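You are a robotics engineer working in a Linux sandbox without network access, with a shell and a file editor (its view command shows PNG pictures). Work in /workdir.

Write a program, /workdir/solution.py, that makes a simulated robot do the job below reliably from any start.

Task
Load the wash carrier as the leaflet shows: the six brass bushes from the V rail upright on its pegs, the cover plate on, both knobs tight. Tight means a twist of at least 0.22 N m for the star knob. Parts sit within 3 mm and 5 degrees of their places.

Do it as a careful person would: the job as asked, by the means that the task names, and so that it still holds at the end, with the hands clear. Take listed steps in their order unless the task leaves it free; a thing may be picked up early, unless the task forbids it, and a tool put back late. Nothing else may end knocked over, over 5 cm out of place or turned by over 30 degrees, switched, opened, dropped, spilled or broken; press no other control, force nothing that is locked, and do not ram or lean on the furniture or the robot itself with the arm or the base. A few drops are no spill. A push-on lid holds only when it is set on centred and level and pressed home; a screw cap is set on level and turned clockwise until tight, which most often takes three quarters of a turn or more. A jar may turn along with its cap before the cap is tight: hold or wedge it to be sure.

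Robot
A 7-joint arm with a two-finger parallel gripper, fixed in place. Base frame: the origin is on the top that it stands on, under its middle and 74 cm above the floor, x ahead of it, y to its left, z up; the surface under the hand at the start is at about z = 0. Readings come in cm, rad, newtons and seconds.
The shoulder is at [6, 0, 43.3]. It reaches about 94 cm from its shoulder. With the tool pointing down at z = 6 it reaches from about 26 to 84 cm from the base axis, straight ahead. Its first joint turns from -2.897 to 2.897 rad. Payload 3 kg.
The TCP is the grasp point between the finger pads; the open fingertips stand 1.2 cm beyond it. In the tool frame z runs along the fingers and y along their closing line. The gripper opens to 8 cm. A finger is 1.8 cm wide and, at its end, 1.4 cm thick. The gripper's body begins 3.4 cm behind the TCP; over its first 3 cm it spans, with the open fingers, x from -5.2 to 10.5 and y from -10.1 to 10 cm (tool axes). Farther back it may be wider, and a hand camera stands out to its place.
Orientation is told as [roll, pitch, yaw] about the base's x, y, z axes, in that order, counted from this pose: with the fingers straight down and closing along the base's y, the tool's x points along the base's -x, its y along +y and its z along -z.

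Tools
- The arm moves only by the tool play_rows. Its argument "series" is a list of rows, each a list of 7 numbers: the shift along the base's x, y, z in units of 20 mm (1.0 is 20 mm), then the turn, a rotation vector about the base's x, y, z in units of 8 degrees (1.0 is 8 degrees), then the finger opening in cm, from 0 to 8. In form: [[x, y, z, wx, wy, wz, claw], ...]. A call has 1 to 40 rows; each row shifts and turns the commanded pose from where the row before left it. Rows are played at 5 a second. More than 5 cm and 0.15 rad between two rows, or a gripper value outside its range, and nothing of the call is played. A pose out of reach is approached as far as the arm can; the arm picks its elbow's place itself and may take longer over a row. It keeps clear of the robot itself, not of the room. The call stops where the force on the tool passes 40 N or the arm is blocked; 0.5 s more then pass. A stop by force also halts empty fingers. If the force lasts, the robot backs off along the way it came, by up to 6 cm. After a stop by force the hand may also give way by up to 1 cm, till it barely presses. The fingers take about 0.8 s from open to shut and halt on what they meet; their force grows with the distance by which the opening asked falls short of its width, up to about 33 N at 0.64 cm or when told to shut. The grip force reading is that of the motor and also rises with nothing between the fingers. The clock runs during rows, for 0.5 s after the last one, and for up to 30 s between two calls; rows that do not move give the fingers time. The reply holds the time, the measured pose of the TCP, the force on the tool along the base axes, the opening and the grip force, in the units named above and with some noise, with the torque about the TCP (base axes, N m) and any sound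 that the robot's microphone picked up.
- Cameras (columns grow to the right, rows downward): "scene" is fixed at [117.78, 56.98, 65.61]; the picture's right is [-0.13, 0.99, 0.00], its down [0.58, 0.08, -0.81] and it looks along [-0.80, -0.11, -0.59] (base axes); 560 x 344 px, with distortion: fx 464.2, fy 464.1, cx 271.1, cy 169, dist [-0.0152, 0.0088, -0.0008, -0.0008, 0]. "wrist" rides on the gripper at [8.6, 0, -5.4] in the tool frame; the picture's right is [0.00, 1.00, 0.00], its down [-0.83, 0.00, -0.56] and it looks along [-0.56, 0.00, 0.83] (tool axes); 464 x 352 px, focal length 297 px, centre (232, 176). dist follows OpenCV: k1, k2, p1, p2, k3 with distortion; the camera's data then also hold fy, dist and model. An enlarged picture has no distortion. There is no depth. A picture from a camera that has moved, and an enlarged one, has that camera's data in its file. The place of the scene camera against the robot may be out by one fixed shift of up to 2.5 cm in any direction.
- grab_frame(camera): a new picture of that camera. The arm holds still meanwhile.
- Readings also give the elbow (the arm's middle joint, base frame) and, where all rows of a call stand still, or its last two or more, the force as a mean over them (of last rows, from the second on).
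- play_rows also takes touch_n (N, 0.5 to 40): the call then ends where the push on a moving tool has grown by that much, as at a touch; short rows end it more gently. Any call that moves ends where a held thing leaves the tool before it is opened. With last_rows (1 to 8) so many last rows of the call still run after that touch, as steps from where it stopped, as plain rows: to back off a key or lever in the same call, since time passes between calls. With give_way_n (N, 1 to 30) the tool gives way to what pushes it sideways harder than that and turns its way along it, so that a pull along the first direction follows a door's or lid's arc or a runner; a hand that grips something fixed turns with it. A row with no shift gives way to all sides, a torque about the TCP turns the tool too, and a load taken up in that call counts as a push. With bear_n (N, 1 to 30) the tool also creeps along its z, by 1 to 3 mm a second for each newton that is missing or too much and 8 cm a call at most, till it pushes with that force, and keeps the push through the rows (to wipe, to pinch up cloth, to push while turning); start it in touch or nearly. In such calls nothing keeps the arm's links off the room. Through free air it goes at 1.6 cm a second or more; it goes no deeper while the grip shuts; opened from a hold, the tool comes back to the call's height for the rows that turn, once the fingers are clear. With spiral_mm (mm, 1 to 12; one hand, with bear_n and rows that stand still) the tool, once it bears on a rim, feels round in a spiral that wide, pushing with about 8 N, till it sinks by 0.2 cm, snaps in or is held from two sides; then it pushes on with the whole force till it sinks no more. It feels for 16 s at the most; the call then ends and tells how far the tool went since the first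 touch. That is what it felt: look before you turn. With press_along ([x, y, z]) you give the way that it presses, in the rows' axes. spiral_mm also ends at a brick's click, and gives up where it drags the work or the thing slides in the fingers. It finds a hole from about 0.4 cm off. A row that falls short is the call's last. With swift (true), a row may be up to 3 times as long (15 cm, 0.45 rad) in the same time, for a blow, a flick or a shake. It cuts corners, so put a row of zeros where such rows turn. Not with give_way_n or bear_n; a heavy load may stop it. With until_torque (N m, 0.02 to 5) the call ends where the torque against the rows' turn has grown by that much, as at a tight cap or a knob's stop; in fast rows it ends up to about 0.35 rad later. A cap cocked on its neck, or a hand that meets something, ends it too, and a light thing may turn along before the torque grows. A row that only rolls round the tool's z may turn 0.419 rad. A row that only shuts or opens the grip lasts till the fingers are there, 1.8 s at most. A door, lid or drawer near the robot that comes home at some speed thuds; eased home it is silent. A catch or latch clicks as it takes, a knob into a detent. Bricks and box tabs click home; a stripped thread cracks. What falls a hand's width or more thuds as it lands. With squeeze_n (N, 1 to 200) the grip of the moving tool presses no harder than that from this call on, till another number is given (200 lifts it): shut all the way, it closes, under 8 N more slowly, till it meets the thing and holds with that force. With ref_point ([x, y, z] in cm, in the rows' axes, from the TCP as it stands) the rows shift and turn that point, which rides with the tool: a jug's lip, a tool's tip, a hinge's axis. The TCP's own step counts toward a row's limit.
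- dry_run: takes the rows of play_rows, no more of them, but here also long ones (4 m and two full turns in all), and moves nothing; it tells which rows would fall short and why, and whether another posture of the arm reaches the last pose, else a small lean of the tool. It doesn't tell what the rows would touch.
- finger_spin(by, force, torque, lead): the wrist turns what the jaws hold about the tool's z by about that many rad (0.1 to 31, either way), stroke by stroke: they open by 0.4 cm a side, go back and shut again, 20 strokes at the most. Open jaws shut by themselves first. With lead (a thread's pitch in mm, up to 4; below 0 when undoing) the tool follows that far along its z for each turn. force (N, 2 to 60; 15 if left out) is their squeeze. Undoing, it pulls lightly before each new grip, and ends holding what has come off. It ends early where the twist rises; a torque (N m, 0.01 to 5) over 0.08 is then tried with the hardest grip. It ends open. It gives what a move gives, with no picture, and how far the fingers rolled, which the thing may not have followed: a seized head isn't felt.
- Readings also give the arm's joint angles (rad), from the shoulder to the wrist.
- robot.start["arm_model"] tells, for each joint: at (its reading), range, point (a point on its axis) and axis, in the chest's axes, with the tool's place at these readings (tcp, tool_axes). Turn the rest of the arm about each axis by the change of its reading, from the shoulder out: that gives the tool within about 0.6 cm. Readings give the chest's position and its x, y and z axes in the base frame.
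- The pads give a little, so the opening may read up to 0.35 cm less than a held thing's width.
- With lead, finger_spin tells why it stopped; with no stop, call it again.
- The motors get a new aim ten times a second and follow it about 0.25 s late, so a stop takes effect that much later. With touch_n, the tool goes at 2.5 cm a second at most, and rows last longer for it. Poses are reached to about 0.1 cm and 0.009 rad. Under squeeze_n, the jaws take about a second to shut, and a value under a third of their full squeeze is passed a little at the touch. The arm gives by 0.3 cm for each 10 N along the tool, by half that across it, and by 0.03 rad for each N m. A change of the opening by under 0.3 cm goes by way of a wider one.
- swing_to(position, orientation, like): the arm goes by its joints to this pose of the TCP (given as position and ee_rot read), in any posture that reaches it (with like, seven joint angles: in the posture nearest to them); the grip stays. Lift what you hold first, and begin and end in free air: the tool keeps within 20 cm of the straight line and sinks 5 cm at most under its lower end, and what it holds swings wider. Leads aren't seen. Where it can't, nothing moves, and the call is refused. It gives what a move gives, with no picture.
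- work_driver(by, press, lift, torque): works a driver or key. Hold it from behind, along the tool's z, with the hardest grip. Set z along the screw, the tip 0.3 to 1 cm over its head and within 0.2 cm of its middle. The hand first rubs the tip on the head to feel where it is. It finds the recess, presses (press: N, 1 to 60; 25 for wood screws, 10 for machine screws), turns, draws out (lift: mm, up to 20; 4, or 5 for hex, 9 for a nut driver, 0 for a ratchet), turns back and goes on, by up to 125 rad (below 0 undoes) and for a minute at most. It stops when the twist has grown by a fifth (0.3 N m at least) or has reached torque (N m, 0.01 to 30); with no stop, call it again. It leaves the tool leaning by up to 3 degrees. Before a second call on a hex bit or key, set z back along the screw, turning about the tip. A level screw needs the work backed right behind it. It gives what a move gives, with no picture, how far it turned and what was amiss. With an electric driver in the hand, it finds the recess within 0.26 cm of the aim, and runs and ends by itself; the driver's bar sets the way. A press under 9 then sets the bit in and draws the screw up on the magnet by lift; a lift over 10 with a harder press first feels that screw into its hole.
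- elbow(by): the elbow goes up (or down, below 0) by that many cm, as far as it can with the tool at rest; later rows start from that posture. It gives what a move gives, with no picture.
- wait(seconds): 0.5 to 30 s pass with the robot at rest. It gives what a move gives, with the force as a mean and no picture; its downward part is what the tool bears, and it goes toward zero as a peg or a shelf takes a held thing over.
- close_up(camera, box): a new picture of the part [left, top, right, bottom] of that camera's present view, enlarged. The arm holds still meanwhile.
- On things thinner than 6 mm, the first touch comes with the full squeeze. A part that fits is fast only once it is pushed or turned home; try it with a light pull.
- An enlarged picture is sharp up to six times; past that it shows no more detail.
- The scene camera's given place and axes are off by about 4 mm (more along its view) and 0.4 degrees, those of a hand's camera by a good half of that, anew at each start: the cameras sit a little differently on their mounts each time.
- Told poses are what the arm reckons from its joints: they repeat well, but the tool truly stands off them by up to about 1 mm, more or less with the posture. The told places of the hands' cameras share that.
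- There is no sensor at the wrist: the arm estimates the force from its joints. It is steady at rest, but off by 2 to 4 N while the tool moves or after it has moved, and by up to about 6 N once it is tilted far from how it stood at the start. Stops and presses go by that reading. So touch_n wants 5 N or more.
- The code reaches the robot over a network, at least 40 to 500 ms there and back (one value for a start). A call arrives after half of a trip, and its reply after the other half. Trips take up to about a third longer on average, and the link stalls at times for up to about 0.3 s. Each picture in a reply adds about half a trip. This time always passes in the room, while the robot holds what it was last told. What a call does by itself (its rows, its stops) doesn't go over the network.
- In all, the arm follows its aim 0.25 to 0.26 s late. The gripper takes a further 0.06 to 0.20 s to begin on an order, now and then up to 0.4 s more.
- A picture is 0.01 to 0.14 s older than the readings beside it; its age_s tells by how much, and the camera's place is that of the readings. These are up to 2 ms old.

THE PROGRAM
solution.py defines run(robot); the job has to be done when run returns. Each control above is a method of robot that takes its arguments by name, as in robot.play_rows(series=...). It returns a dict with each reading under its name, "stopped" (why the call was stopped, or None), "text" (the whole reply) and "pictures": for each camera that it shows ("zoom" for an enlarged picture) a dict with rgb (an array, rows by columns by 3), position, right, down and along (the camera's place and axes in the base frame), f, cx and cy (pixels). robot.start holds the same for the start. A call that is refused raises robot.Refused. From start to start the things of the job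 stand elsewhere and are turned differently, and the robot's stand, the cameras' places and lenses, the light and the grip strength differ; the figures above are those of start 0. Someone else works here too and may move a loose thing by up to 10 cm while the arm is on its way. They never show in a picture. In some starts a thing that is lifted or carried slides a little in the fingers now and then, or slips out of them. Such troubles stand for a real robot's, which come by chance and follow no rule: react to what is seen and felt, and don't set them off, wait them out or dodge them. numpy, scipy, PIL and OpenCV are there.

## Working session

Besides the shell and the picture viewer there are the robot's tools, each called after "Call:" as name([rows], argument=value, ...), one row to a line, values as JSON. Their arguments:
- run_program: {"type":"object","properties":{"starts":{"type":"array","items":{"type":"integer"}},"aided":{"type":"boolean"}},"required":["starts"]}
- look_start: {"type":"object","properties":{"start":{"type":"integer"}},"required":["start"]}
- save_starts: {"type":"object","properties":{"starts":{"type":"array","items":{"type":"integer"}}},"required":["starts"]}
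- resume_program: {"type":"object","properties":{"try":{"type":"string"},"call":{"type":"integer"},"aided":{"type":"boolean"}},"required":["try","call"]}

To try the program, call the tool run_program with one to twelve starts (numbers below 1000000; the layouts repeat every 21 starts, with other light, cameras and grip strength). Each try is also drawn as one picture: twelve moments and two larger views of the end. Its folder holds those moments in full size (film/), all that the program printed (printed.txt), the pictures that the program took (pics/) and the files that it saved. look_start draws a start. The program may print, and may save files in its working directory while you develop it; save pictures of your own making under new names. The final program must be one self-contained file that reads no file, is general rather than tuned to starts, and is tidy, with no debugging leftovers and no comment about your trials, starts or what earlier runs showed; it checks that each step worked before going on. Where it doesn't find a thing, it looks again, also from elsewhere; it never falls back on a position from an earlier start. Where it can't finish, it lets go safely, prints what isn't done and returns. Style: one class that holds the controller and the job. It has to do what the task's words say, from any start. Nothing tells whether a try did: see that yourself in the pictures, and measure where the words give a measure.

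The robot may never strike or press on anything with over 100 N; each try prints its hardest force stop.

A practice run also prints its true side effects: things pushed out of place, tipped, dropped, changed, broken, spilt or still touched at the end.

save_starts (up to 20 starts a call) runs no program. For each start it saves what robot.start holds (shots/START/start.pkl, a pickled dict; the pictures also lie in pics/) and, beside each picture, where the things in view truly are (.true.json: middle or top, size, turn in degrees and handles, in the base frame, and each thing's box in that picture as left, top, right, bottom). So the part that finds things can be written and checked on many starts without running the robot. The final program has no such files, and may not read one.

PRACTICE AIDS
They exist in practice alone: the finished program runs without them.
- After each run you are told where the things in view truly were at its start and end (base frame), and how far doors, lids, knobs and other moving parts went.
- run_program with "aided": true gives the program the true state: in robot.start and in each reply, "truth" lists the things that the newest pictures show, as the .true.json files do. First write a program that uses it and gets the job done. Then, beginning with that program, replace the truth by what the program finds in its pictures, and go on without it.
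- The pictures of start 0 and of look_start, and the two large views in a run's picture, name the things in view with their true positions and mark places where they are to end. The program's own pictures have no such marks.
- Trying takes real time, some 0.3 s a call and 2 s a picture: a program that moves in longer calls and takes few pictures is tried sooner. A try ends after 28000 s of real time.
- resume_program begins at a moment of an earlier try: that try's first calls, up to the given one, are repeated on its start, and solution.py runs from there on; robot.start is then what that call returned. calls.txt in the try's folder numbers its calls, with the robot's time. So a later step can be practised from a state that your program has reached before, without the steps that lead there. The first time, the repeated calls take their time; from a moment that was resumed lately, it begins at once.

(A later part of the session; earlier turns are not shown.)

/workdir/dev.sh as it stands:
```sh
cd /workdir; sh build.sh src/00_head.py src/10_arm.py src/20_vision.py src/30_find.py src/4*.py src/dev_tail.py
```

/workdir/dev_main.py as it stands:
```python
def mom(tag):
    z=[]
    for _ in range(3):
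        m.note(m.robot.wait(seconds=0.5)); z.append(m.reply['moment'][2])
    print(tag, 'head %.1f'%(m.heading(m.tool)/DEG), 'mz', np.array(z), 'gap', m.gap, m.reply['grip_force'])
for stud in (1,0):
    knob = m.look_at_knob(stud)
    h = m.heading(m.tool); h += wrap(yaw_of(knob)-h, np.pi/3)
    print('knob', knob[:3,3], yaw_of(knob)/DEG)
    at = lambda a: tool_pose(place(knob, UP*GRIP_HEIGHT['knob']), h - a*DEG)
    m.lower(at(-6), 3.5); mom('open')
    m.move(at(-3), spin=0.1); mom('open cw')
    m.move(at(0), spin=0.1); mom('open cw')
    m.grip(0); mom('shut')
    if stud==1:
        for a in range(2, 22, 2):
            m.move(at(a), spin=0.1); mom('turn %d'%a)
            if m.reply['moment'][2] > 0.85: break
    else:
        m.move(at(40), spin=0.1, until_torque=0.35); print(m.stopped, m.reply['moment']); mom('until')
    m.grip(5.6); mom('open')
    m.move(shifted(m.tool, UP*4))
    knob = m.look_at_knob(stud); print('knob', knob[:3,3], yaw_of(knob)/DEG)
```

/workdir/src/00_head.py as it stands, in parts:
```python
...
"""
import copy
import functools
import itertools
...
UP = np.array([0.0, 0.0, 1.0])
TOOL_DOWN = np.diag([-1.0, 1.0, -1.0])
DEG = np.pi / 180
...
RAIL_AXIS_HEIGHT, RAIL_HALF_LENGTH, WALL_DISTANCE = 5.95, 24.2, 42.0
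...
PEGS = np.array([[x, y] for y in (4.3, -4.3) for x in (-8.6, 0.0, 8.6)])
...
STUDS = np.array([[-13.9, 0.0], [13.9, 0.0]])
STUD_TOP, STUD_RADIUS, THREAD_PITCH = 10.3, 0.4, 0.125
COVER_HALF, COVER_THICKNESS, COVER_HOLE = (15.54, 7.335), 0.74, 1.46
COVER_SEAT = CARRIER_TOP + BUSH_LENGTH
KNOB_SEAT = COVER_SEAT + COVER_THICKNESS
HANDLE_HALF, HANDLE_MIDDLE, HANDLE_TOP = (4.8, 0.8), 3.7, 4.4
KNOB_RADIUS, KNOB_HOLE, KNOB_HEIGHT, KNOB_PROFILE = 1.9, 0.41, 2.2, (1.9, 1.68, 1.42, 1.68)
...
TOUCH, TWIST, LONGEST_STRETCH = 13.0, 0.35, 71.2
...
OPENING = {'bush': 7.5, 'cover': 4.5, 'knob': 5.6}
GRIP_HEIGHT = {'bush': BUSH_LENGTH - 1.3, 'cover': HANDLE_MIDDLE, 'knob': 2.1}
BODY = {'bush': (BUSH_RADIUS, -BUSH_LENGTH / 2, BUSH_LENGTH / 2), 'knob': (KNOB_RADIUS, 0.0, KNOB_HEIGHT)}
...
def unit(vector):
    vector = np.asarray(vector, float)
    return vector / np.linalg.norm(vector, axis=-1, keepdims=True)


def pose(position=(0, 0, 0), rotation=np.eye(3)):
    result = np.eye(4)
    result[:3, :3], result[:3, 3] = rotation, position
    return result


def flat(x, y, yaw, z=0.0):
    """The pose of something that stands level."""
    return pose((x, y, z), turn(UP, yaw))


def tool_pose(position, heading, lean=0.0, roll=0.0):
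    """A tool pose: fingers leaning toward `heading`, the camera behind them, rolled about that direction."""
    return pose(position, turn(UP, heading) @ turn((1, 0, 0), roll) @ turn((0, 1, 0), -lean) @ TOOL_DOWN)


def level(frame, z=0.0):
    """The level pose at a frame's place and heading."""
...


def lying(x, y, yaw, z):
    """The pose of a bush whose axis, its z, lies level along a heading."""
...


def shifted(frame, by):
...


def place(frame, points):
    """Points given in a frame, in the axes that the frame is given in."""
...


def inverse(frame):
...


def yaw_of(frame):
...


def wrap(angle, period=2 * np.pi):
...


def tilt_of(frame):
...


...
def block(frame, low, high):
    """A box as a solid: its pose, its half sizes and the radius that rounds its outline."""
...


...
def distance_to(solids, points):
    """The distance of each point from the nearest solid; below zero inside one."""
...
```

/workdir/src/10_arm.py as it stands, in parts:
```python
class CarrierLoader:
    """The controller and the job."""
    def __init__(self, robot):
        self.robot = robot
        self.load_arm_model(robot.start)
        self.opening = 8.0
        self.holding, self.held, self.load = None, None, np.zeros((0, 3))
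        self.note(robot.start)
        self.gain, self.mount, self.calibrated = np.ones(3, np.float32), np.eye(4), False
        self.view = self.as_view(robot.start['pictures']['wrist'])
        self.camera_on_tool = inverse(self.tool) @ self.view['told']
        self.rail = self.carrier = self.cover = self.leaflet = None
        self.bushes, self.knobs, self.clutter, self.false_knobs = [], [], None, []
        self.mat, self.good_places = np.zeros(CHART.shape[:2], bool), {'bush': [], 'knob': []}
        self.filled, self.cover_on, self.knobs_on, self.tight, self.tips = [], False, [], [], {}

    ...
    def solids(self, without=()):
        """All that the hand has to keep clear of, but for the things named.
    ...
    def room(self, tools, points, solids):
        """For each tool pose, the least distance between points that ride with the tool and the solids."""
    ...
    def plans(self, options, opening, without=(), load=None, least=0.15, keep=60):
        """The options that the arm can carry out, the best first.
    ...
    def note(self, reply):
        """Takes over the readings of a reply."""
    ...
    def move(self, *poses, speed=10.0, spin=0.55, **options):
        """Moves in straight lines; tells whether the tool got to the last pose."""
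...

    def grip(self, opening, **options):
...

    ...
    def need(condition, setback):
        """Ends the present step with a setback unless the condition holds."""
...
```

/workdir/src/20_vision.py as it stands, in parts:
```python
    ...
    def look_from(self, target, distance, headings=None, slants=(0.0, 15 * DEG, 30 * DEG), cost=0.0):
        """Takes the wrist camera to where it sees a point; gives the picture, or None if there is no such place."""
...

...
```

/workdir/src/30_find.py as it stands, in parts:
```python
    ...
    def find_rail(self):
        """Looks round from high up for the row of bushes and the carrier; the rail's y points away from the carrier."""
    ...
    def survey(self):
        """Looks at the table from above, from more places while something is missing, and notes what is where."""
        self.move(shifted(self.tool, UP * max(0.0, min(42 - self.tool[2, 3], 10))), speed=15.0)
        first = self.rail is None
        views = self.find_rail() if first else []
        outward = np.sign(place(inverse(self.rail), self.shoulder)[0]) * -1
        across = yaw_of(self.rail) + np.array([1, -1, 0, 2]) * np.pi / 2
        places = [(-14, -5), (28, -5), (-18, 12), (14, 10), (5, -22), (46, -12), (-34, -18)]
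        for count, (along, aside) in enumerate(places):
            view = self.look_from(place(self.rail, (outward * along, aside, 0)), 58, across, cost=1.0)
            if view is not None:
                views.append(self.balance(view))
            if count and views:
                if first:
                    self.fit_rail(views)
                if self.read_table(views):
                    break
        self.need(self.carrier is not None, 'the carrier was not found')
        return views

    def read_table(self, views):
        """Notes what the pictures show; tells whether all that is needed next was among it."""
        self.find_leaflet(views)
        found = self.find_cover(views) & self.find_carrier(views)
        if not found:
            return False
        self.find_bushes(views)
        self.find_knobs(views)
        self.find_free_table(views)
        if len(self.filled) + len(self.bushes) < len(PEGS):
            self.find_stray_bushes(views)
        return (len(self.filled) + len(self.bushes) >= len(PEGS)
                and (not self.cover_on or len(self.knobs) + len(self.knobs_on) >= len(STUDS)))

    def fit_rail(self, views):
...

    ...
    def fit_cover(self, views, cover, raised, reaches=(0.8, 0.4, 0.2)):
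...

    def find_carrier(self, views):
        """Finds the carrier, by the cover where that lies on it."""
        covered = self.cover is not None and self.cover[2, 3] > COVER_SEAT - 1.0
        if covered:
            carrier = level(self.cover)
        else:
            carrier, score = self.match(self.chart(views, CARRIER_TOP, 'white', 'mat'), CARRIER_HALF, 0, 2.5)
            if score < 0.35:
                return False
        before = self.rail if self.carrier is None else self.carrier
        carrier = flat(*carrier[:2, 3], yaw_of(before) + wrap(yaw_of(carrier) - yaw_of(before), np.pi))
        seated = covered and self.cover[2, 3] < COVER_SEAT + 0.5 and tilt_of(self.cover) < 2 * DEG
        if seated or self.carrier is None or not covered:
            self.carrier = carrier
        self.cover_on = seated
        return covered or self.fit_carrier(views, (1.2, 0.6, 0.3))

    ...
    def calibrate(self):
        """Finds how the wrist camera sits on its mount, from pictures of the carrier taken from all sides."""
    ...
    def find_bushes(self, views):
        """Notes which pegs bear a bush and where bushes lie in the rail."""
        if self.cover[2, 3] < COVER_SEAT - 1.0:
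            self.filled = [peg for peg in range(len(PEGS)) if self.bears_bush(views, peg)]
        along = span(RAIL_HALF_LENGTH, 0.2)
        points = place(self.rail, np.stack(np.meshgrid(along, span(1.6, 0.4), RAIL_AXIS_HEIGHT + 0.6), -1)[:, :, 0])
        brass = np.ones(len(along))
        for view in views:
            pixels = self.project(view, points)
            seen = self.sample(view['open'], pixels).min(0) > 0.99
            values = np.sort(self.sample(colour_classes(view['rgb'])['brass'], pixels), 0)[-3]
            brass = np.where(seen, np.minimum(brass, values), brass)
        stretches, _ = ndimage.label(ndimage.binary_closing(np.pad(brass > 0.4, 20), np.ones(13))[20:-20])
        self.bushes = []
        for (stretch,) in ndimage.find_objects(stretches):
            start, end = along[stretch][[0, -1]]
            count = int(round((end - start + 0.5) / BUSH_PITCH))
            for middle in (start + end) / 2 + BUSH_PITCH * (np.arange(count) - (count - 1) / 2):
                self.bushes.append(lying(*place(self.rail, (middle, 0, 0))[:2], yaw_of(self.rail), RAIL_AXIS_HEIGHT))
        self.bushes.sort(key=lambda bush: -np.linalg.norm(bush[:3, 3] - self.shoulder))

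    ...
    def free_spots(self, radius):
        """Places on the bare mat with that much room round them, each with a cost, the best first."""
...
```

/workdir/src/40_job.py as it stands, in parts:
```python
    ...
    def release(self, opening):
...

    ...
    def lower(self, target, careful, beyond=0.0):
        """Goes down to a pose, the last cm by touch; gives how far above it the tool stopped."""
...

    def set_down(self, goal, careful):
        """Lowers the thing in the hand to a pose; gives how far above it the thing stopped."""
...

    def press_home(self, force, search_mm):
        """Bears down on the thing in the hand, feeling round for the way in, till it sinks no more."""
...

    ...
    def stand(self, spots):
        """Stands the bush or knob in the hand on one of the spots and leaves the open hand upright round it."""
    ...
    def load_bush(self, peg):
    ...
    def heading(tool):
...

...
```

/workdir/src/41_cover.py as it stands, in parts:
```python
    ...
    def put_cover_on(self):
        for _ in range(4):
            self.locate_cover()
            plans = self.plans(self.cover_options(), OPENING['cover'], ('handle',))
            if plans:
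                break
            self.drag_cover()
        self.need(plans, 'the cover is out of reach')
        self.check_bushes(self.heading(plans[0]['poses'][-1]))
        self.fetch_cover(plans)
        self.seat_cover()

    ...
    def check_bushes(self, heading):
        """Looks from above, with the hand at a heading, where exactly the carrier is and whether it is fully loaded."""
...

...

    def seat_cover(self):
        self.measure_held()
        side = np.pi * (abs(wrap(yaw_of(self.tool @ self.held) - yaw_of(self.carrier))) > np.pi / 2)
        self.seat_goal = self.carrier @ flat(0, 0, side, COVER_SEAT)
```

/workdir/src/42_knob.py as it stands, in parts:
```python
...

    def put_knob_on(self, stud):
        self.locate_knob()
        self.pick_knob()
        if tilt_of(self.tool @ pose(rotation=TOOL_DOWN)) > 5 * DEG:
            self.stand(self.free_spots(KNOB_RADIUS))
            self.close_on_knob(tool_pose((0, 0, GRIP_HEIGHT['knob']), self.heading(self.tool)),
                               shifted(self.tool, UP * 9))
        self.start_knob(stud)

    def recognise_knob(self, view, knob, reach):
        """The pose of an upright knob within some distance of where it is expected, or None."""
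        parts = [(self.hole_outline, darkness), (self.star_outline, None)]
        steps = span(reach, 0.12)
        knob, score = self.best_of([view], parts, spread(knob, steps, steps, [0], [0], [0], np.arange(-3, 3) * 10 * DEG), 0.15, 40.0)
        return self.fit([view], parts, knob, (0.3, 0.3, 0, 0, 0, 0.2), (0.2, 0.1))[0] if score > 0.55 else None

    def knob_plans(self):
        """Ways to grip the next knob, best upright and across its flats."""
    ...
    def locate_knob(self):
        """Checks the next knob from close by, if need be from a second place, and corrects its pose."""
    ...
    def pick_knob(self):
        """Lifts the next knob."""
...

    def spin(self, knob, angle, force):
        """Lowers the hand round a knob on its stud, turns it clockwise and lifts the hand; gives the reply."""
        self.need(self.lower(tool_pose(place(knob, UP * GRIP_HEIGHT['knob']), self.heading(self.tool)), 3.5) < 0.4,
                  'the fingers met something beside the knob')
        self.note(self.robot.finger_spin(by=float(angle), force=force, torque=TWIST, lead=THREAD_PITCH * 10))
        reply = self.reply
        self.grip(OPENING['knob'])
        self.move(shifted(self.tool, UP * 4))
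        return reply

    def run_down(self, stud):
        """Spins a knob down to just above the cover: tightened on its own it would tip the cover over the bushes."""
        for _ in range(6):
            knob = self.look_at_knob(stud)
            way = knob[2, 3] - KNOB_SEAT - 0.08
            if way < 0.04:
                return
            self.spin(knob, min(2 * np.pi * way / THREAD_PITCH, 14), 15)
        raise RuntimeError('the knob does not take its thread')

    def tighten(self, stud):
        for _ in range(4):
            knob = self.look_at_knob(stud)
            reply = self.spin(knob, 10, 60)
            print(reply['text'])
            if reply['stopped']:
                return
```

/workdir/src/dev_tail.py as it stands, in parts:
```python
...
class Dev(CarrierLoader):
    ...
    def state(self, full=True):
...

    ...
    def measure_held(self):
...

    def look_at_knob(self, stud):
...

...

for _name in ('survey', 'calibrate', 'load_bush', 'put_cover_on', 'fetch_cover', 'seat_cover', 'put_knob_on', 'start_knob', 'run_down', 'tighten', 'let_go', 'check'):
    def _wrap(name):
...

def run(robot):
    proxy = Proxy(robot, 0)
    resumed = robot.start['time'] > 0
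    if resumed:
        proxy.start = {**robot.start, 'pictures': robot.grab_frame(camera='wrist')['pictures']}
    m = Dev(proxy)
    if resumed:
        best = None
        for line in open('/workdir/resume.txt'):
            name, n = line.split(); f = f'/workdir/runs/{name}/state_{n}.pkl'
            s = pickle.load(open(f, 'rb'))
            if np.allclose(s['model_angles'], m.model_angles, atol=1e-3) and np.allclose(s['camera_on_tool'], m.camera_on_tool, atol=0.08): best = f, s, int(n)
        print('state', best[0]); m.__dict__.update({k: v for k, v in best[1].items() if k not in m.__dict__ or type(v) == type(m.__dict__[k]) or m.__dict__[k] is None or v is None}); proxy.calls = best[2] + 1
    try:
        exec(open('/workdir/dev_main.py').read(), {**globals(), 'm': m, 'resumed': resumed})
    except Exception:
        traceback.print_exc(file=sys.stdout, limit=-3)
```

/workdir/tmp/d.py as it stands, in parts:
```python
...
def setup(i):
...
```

```bash
cd /workdir && python - <<'E'
import re
def sub(path, a, b):
    s=open(path).read(); assert s.count(a)==1,(path,a,s.count(a)); open(path,'w').write(s.replace(a,b))
s=open('src/41_cover.py').read()
i=s.index('    def seat_cover(self):')
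s=s[:i]+'''    def seat_cover(self):
        """Lowers the cover over the studs onto the bushes, lets go and checks how it lies."""
        for twist in np.array([0, 0.6, -0.6, 0]) * DEG:
            self.measure_held()
            side = np.pi * (abs(wrap(yaw_of(self.tool @ self.held) - yaw_of(self.carrier))) > np.pi / 2)
            seat = self.carrier @ flat(0, 0, side + twist, COVER_SEAT)
            self.set_down(seat, 3.0)
            self.press_home(12, 3)
            self.measure_held()
            if self.is_seated(self.tool @ self.held):
                self.release(OPENING['cover'])
                self.cover = seat
                self.move(shifted(self.tool, UP * 8))
                self.check_cover()
                return
            self.move(shifted(self.tool, UP * (COVER_SEAT + 6 - (self.tool @ self.held)[2, 3])), speed=4.0)
        raise RuntimeError('the cover does not go over the studs')

    @staticmethod
    def is_seated(cover):
        """Whether both ends of the cover are at the height of the bushes."""
        return np.abs(place(cover, np.c_[STUDS, (0, 0)])[:, 2] - COVER_SEAT).max() < 0.6

    def check_cover(self):
        """Looks from above whether the cover lies on the bushes, and corrects the carrier's place by it."""
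        self.cover_on = False
        view = self.look_from(self.cover[:3, 3], 31, self.heading(self.tool) + np.arange(4) * np.pi / 2, cost=1.0)
        self.need(view, 'the cover can not be looked at')
        cover, share = self.fit_cover([view], self.cover, True)
        self.need(share > 0.6 and self.is_seated(cover), 'the cover does not lie on the bushes')
        self.cover, self.cover_on = cover, True
        self.carrier = flat(*cover[:2, 3], yaw_of(self.carrier) + wrap(yaw_of(cover) - yaw_of(self.carrier), np.pi))
'''
s=s.replace('''        self.check_bushes(self.heading(plans[0]['poses'][-1]))
''','''        if self.cover[2, 3] < COVER_SEAT - 1.0:
            self.check_bushes(self.heading(plans[0]['poses'][-1]))
''')
open('src/41_cover.py','w').write(s)
sub('src/30_find.py',"seated = covered and self.cover[2, 3] < COVER_SEAT + 0.5 and tilt_of(self.cover) < 2 * DEG","seated = covered and self.is_seated(self.cover)")
sub('src/30_find.py','''        return (len(self.filled) + len(self.bushes) >= len(PEGS)
                and (not self.cover_on or len(self.knobs) + len(self.knobs_on) >= len(STUDS)))''',
'''        return len(self.filled) + len(self.bushes) >= len(PEGS) and len(self.knobs) + len(self.knobs_on) >= len(STUDS)''')
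sub('src/30_find.py','''        first = self.rail is None
        views = self.find_rail() if first else []
''','''        views = self.find_rail() if self.rail is None else []
''')
sub('src/30_find.py','''                if first:
                    self.fit_rail(views)
''','''                if not self.calibrated:
                    self.fit_rail(views)
''')
sub('src/30_find.py','''        self.need(self.carrier is not None, 'the carrier was not found')
        return views
''','''        self.need(self.carrier is not None and self.cover is not None, 'the carrier or the cover was not found')
        if not self.calibrated:
            self.calibrate()
            self.fit_rail(views)
            self.read_table(views)
''')
s=open('src/42_knob.py').read()
i=s.index('    def spin(self')
s=s[:i]+'''    def spin(self, knob, angle, force):
        """Lowers the hand round a knob on its stud, turns it clockwise and lifts the hand."""
        self.need(self.lower(tool_pose(place(knob, UP * GRIP_HEIGHT['knob']), self.heading(self.tool)), 3.5) < 0.4,
                  'the fingers met something beside the knob')
        self.note(self.robot.finger_spin(by=float(angle), force=force, torque=TWIST, lead=THREAD_PITCH * 10))
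        self.grip(OPENING['knob'])
        self.move(shifted(self.tool, UP * 4))

    def run_down(self, stud):
        """Spins a knob down to just above the cover: tightened on its own it would tip the cover over the bushes."""
        for _ in range(7):
            knob = self.look_at_knob(stud)
            way = knob[2, 3] - KNOB_SEAT - 0.08
            if way < 0.04:
                return
            self.spin(knob, min(2 * np.pi * way / THREAD_PITCH, 14), 15)
        raise RuntimeError('the knob does not take its thread')

    def tighten(self, stud):
        """Turns a knob with the hardest grip till it gives no more.

        Each try asks for an odd number of half points of the star, so that a knob that follows looks turned.
        """
        knob = self.look_at_knob(stud)
        for _ in range(8):
            self.spin(knob, 9 * np.pi / 6, 60)
            before, knob = knob, self.look_at_knob(stud)
            if abs(wrap(yaw_of(knob) - yaw_of(before), np.pi / 3)) < 6 * DEG and knob[2, 3] < KNOB_SEAT + 0.15:
                return
        raise RuntimeError('the knob does not get tight')

    def tighten_knobs(self):
        """Runs both knobs down, tightens them in turn, tries each once more, and checks the cover."""
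        for stud in self.knobs_on:
            self.run_down(stud)
        for stud in self.knobs_on[::-1] * 2:
            self.tighten(stud)
        self.check_cover()
        self.tight = True
'''
s=s.replace('''    def recognise_knob(''','''    def park_knobs(self):
        """Moves each knob that the loaded carrier would hem in to a free spot, out of the cover's way."""
        loaded = copy.copy(self)
        loaded.filled, loaded.bushes, loaded.cover = range(len(PEGS)), [], shifted(self.carrier, UP * COVER_SEAT)
        inward = unit((self.shoulder - self.cover[:3, 3]) * (1, 1, 0))
        cover_way = [block(shifted(self.cover, inward * way), (*np.negative(COVER_HALF), 0), (*COVER_HALF, 1))
                     for way in (0, 8)]
        for _ in range(len(self.knobs)):
            loaded.knobs = self.knobs
            if min([plan['cost'] for plan in loaded.knob_plans()], default=np.inf) > 6:
                self.locate_knob()
                self.pick_knob()
                self.stand([(spot, cost + 0.5 * max(0, 7 - distance_to(cover_way, np.array([[*spot, 0]]))[0]))
                            for spot, cost in self.free_spots(KNOB_RADIUS + 1.5)])
                self.move(shifted(self.tool, UP * 9))
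            self.knobs.append(self.knobs.pop(0))
        self.parked = True

    def recognise_knob(''',1)
s=s.replace('''    def put_knob_on(self, stud):
''','''    def put_knob_on(self, stud):
        self.need(self.knobs, 'a knob is missing')
''')
open('src/42_knob.py','w').write(s)
sub('src/00_head.py',"KNOB_SEAT = COVER_SEAT + COVER_THICKNESS","KNOB_SEAT = COVER_SEAT + 0.65")
sub('src/10_arm.py' if 'self.knobs_on, self.tight' in open('src/10_arm.py').read() else 'src/00_head.py',"        self.filled, self.cover_on, self.knobs_on, self.tight, self.tips = [], False, [], [], {}",
"        self.filled, self.knobs_on, self.tips = [], [], {}\n        self.parked = self.cover_on = self.tight = False")
open('src/49_work.py','w').write('''
    # ------------------------------------------------------------------ the job

    def work(self):
        """Does the job; after a setback it lets go, looks afresh and goes on from what it sees."""
        setbacks = collections.Counter()
        while max(setbacks.values(), default=0) < 5:
            try:
                self.survey()
                while not self.tight:
                    self.next_step()
                print('Done: the bushes stand on their pegs, the cover is on and both knobs are tight.')
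                return
            except (RuntimeError, self.robot.Refused) as setback:
                print(f'Setback: {setback}.')
                setbacks[self.still_to_do()] += 1
                self.let_go()
        print(f'Not done: {self.still_to_do()}.')

    def next_step(self):
        pegs = [peg for peg in range(len(PEGS)) if peg not in self.filled]
        studs = [stud for stud in range(len(STUDS)) if stud not in self.knobs_on]
        if not self.parked:
            self.park_knobs()
        elif pegs:
            self.load_bush(pegs[0])
        elif not self.cover_on:
            self.put_cover_on()
        elif studs:
            self.put_knob_on(studs[0])
        else:
            self.tighten_knobs()

    def still_to_do(self):
        return (f'{len(PEGS) - len(self.filled)} bushes to load, {"" if self.cover_on else "the cover to put on, "}'
                f'{len(STUDS) - len(self.knobs_on)} knobs to put on, the knobs to tighten')

    def let_go(self):
        """Puts down what is in the hand, on a free place or else straight below, and lifts the open hand clear."""
        for way in (self.put_back, self.put_down_here):
            with contextlib.suppress(RuntimeError, self.robot.Refused):
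                if self.holding:
                    way()
        with contextlib.suppress(self.robot.Refused):
            self.holding = None
            self.release(min(max(self.opening, self.gap + 1.5), 8.0))
            self.move(shifted(self.tool, UP * np.clip(30 - self.tool[2, 3], 0, 10)), speed=6.0, touch_n=20)

    def put_back(self):
        if self.holding != 'cover':
            self.move(shifted(self.tool, UP * np.clip(20 - self.tool[2, 3], 0, 8)), speed=6.0, touch_n=20)
            self.stand(self.free_spots(BODY[self.holding][0]))
            return
        down = level(self.cover, self.cover[2, 3]) @ inverse(self.held)
        rise = COVER_SEAT + 6 - (self.tool @ self.held)[2, 3]
        self.need(self.move(shifted(self.tool, UP * rise), shifted(down, UP * (COVER_SEAT + 6 - self.cover[2, 3])),
                            speed=8.0), 'the cover could not be carried back')
        self.put_down_here()

    def put_down_here(self):
        self.move(shifted(self.tool, -UP * (place(self.tool, self.load)[:, 2].min() + 0.2)), speed=2.5, touch_n=TOUCH)
        self.release(OPENING[self.holding])
''')
sub('src/00_head.py',"import copy\n","import collections\nimport contextlib\nimport copy\n")
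open('src/90_run.py','w').write('''

def run(robot):
    CarrierLoader(robot).work()
''')
sub('src/dev_tail.py',"'let_go', 'check')","'let_go', 'park_knobs', 'tighten_knobs')")
E
echo "m.work()" > dev_main.py; sh dev.sh; cat > tmp/p.py <<'E'
import sys; sys.path.insert(0,'.'); sys.path.insert(0,'tmp')
from d import *
for i in range(20):
    m=setup(i); m.opening=5.6
    if m.cover is None: m.cover=m.carrier
    s=''
    for j in range(len(m.knobs)):
      for phase in (0,1):
        l=copy.copy(m)
        if phase: l.cover=m.carrier@pose((0,0,COVER_SEAT))
        else: l.filled=[]; l.bushes=[lying(*place(m.rail,(u,0,0))[:2],yaw_of(m.rail),RAIL_AXIS_HEIGHT) for u in (np.arange(6)-2.5)*7.6]
        l.joints=np.array([np.arctan2(m.knobs[0][1,3],m.knobs[0][0,3]-6),0.2,0,2.3,0,0.6,0.5])
        t=time.time(); P=l.knob_plans()
        s+=' | %d %s'%(len(P),[(round(float(p['cost']),1),round(tilt_of(p['poses'][-1]@pose(rotation=TOOL_DOWN))/DEG),round(float(p['room']),1),round(float(p['posture'][4]),1)) for p in P[:1]])
      s+='  ||'
      m.knobs.append(m.knobs.pop(0))
    st=place(m.carrier,np.c_[STUDS,(0,0)])
    S=m.solids(('table','carrier','loaded','studs','plate','handle','rail'))
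    rooms=[m.room([tool_pose(p+UP*10.8,h) for h in np.arange(24)*np.pi/12],m.hand_body,S).min() for p in st]
    print(i,s,np.array(rooms))
E
python tmp/p.py
```

```text
0  | 60 [(2.5, 0, 2.1, -1.1)] | 59 [(2.5, 0, 1.3, -1.1)]  || | 38 [(4.1, 30, 1.2, 0.5)] | 3 [(6.6, 15, 0.2, -0.4)]  || [ 7.69 99.  ]
1  | 17 [(3.4, 42, 0.9, -0.7)] | 36 [(3.4, 42, 0.9, -0.7)]  || | 45 [(3.6, 30, 1.0, 0.3)] | 14 [(4.5, 15, 1.4, -0.5)]  || [10.5 99. ]
2  | 18 [(7.6, 15, 0.3, 1.5)] | 10 [(7.5, 15, 0.6, -2.3)]  || [ 9.26 99.  ]
3  | 46 [(3.1, 30, 2.4, 0.5)] | 7 [(4.5, 42, 0.7, 0.6)]  || | 12 [(7.5, 30, 0.4, 0.3)] | 0 []  || [ 8.91 99.  ]
4  | 60 [(2.6, 30, 1.5, -0.3)] | 60 [(2.6, 30, 1.5, -0.3)]  || | 60 [(2.3, 0, 1.5, -1.1)] | 42 [(3.5, 42, 1.0, 1.0)]  || [12. 99.]
5  | 7 [(5.9, 42, 0.5, -0.8)] | 23 [(5.6, 42, 0.3, -0.7)]  || | 43 [(2.9, 30, 1.2, -0.3)] | 29 [(2.9, 30, 1.2, -0.3)]  || [ 9.51 99.  ]
6  | 60 [(2.2, 0, 1.4, 1.0)] | 48 [(3.0, 42, 1.2, 0.8)]  || | 60 [(2.8, 30, 2.1, -0.9)] | 60 [(2.3, 0, 1.3, -1.5)]  || [12. 99.]
7  | 31 [(4.2, 30, 1.2, 1.1)] | 4 [(8.0, 0, 0.4, -2.3)]  || | 43 [(4.6, 30, 0.8, 1.0)] | 5 [(7.3, 15, 0.6, -2.2)]  || [ 9.16 99.  ]
8  | 58 [(2.6, 30, 1.5, 0.4)] | 50 [(3.1, 30, 2.2, 1.1)]  || | 60 [(2.6, 30, 2.5, 0.3)] | 60 [(2.6, 30, 2.5, 0.3)]  || [12. 99.]
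9  | 60 [(2.5, 0, 2.0, 1.2)] | 54 [(2.8, 30, 1.8, 1.0)]  || | 44 [(3.8, 42, 1.7, -1.2)] | 52 [(3.8, 42, 1.7, -1.2)]  || [ 9.11 99.  ]
10  | 60 [(2.0, 0, 2.5, 1.3)] | 60 [(2.0, 0, 2.5, 1.3)]  || | 53 [(2.7, 30, 1.3, 0.4)] | 17 [(4.8, 30, 0.9, -0.4)]  || [10.99 99.  ]
11  | 25 [(3.6, 30, 1.5, 0.4)] | 5 [(6.0, 0, 0.9, -2.4)]  || | 60 [(2.3, 0, 1.9, 1.2)] | 55 [(3.0, 42, 1.7, 0.7)]  || [ 8.21 99.  ]
12  | 45 [(3.8, 30, 2.5, 0.3)] | 36 [(4.2, 15, 2.8, 0.3)]  || | 2 [(6.3, 42, 0.5, -0.5)] | 2 [(4.1, 42, 1.0, -0.5)]  || [12.01 99.  ]
13  | 47 [(3.0, 30, 2.5, -0.7)] | 94 [(2.6, 30, 1.4, -0.0)]  || | 60 [(2.7, 30, 2.2, 0.6)] | 57 [(3.1, 15, 1.6, -0.8)]  || [ 9.26 99.  ]
14  | 48 [(3.2, 30, 2.0, 0.8)] | 43 [(5.0, 0, 1.3, 2.5)]  || | 44 [(3.0, 42, 1.7, 0.2)] | 41 [(3.0, 30, 1.8, 0.3)]  || [12.08 99.  ]
15  | 60 [(3.2, 15, 3.5, 0.4)] | 53 [(3.4, 15, 1.1, 0.4)]  || | 8 [(3.2, 42, 1.4, -0.4)] | 8 [(3.2, 42, 1.4, -0.4)]  || [12.01 99.  ]
16  | 14 [(3.2, 30, 1.0, 1.2)] | 14 [(3.1, 0, 1.2, 0.2)]  || | 4 [(8.1, 15, 1.1, 2.5)] | 0 []  || [ 5.97 99.  ]
17  | 60 [(3.3, 30, 1.9, -0.7)] | 39 [(4.2, 0, 1.4, -1.6)]  || [10.15 99.  ]
18  | 35 [(4.6, 0, 1.4, 1.9)] | 3 [(7.1, 15, 0.6, 2.3)]  || | 60 [(1.9, 0, 2.6, -1.4)] | 60 [(2.7, 0, 1.2, 1.4)]  || [ 8.71 99.  ]
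19  | 11 [(2.8, 15, 0.8, -0.5)] | 24 [(1.9, 0, 0.9, 0.6)]  || | 1 [(7.2, 30, 0.3, 0.5)] | 3 [(6.6, 42, 0.4, 0.6)]  || [ 7.06 99.  ]
```

```bash
cd /workdir && python - <<'E'
def sub(path, a, b):
    s=open(path).read(); assert s.count(a)==1,(path,a,s.count(a)); open(path,'w').write(s.replace(a,b))
sub('src/42_knob.py','''            if min([plan['cost'] for plan in loaded.knob_plans()], default=np.inf) > 6:
''','''            now, later = (min([plan['cost'] for plan in state.knob_plans()], default=99) for state in (self, loaded))
            if later > max(now + 0.5, 5.5):
''')
sub('src/42_knob.py','''        loaded = copy.copy(self)
''','''        self.parking_tries -= 1
        loaded = copy.copy(self)
''')
sub('src/42_knob.py',"        self.parked = True\n","        self.parking_tries = 0\n")
sub('src/49_work.py',"if not self.parked:","if self.parking_tries:")
sub('src/00_head.py' if 'self.parked' in open('src/00_head.py').read() else 'src/10_arm.py',"self.parked = self.cover_on = self.tight = False","self.parking_tries, self.cover_on, self.tight = 3, False, False")
E
sh dev.sh
```

```text
(no output)
```

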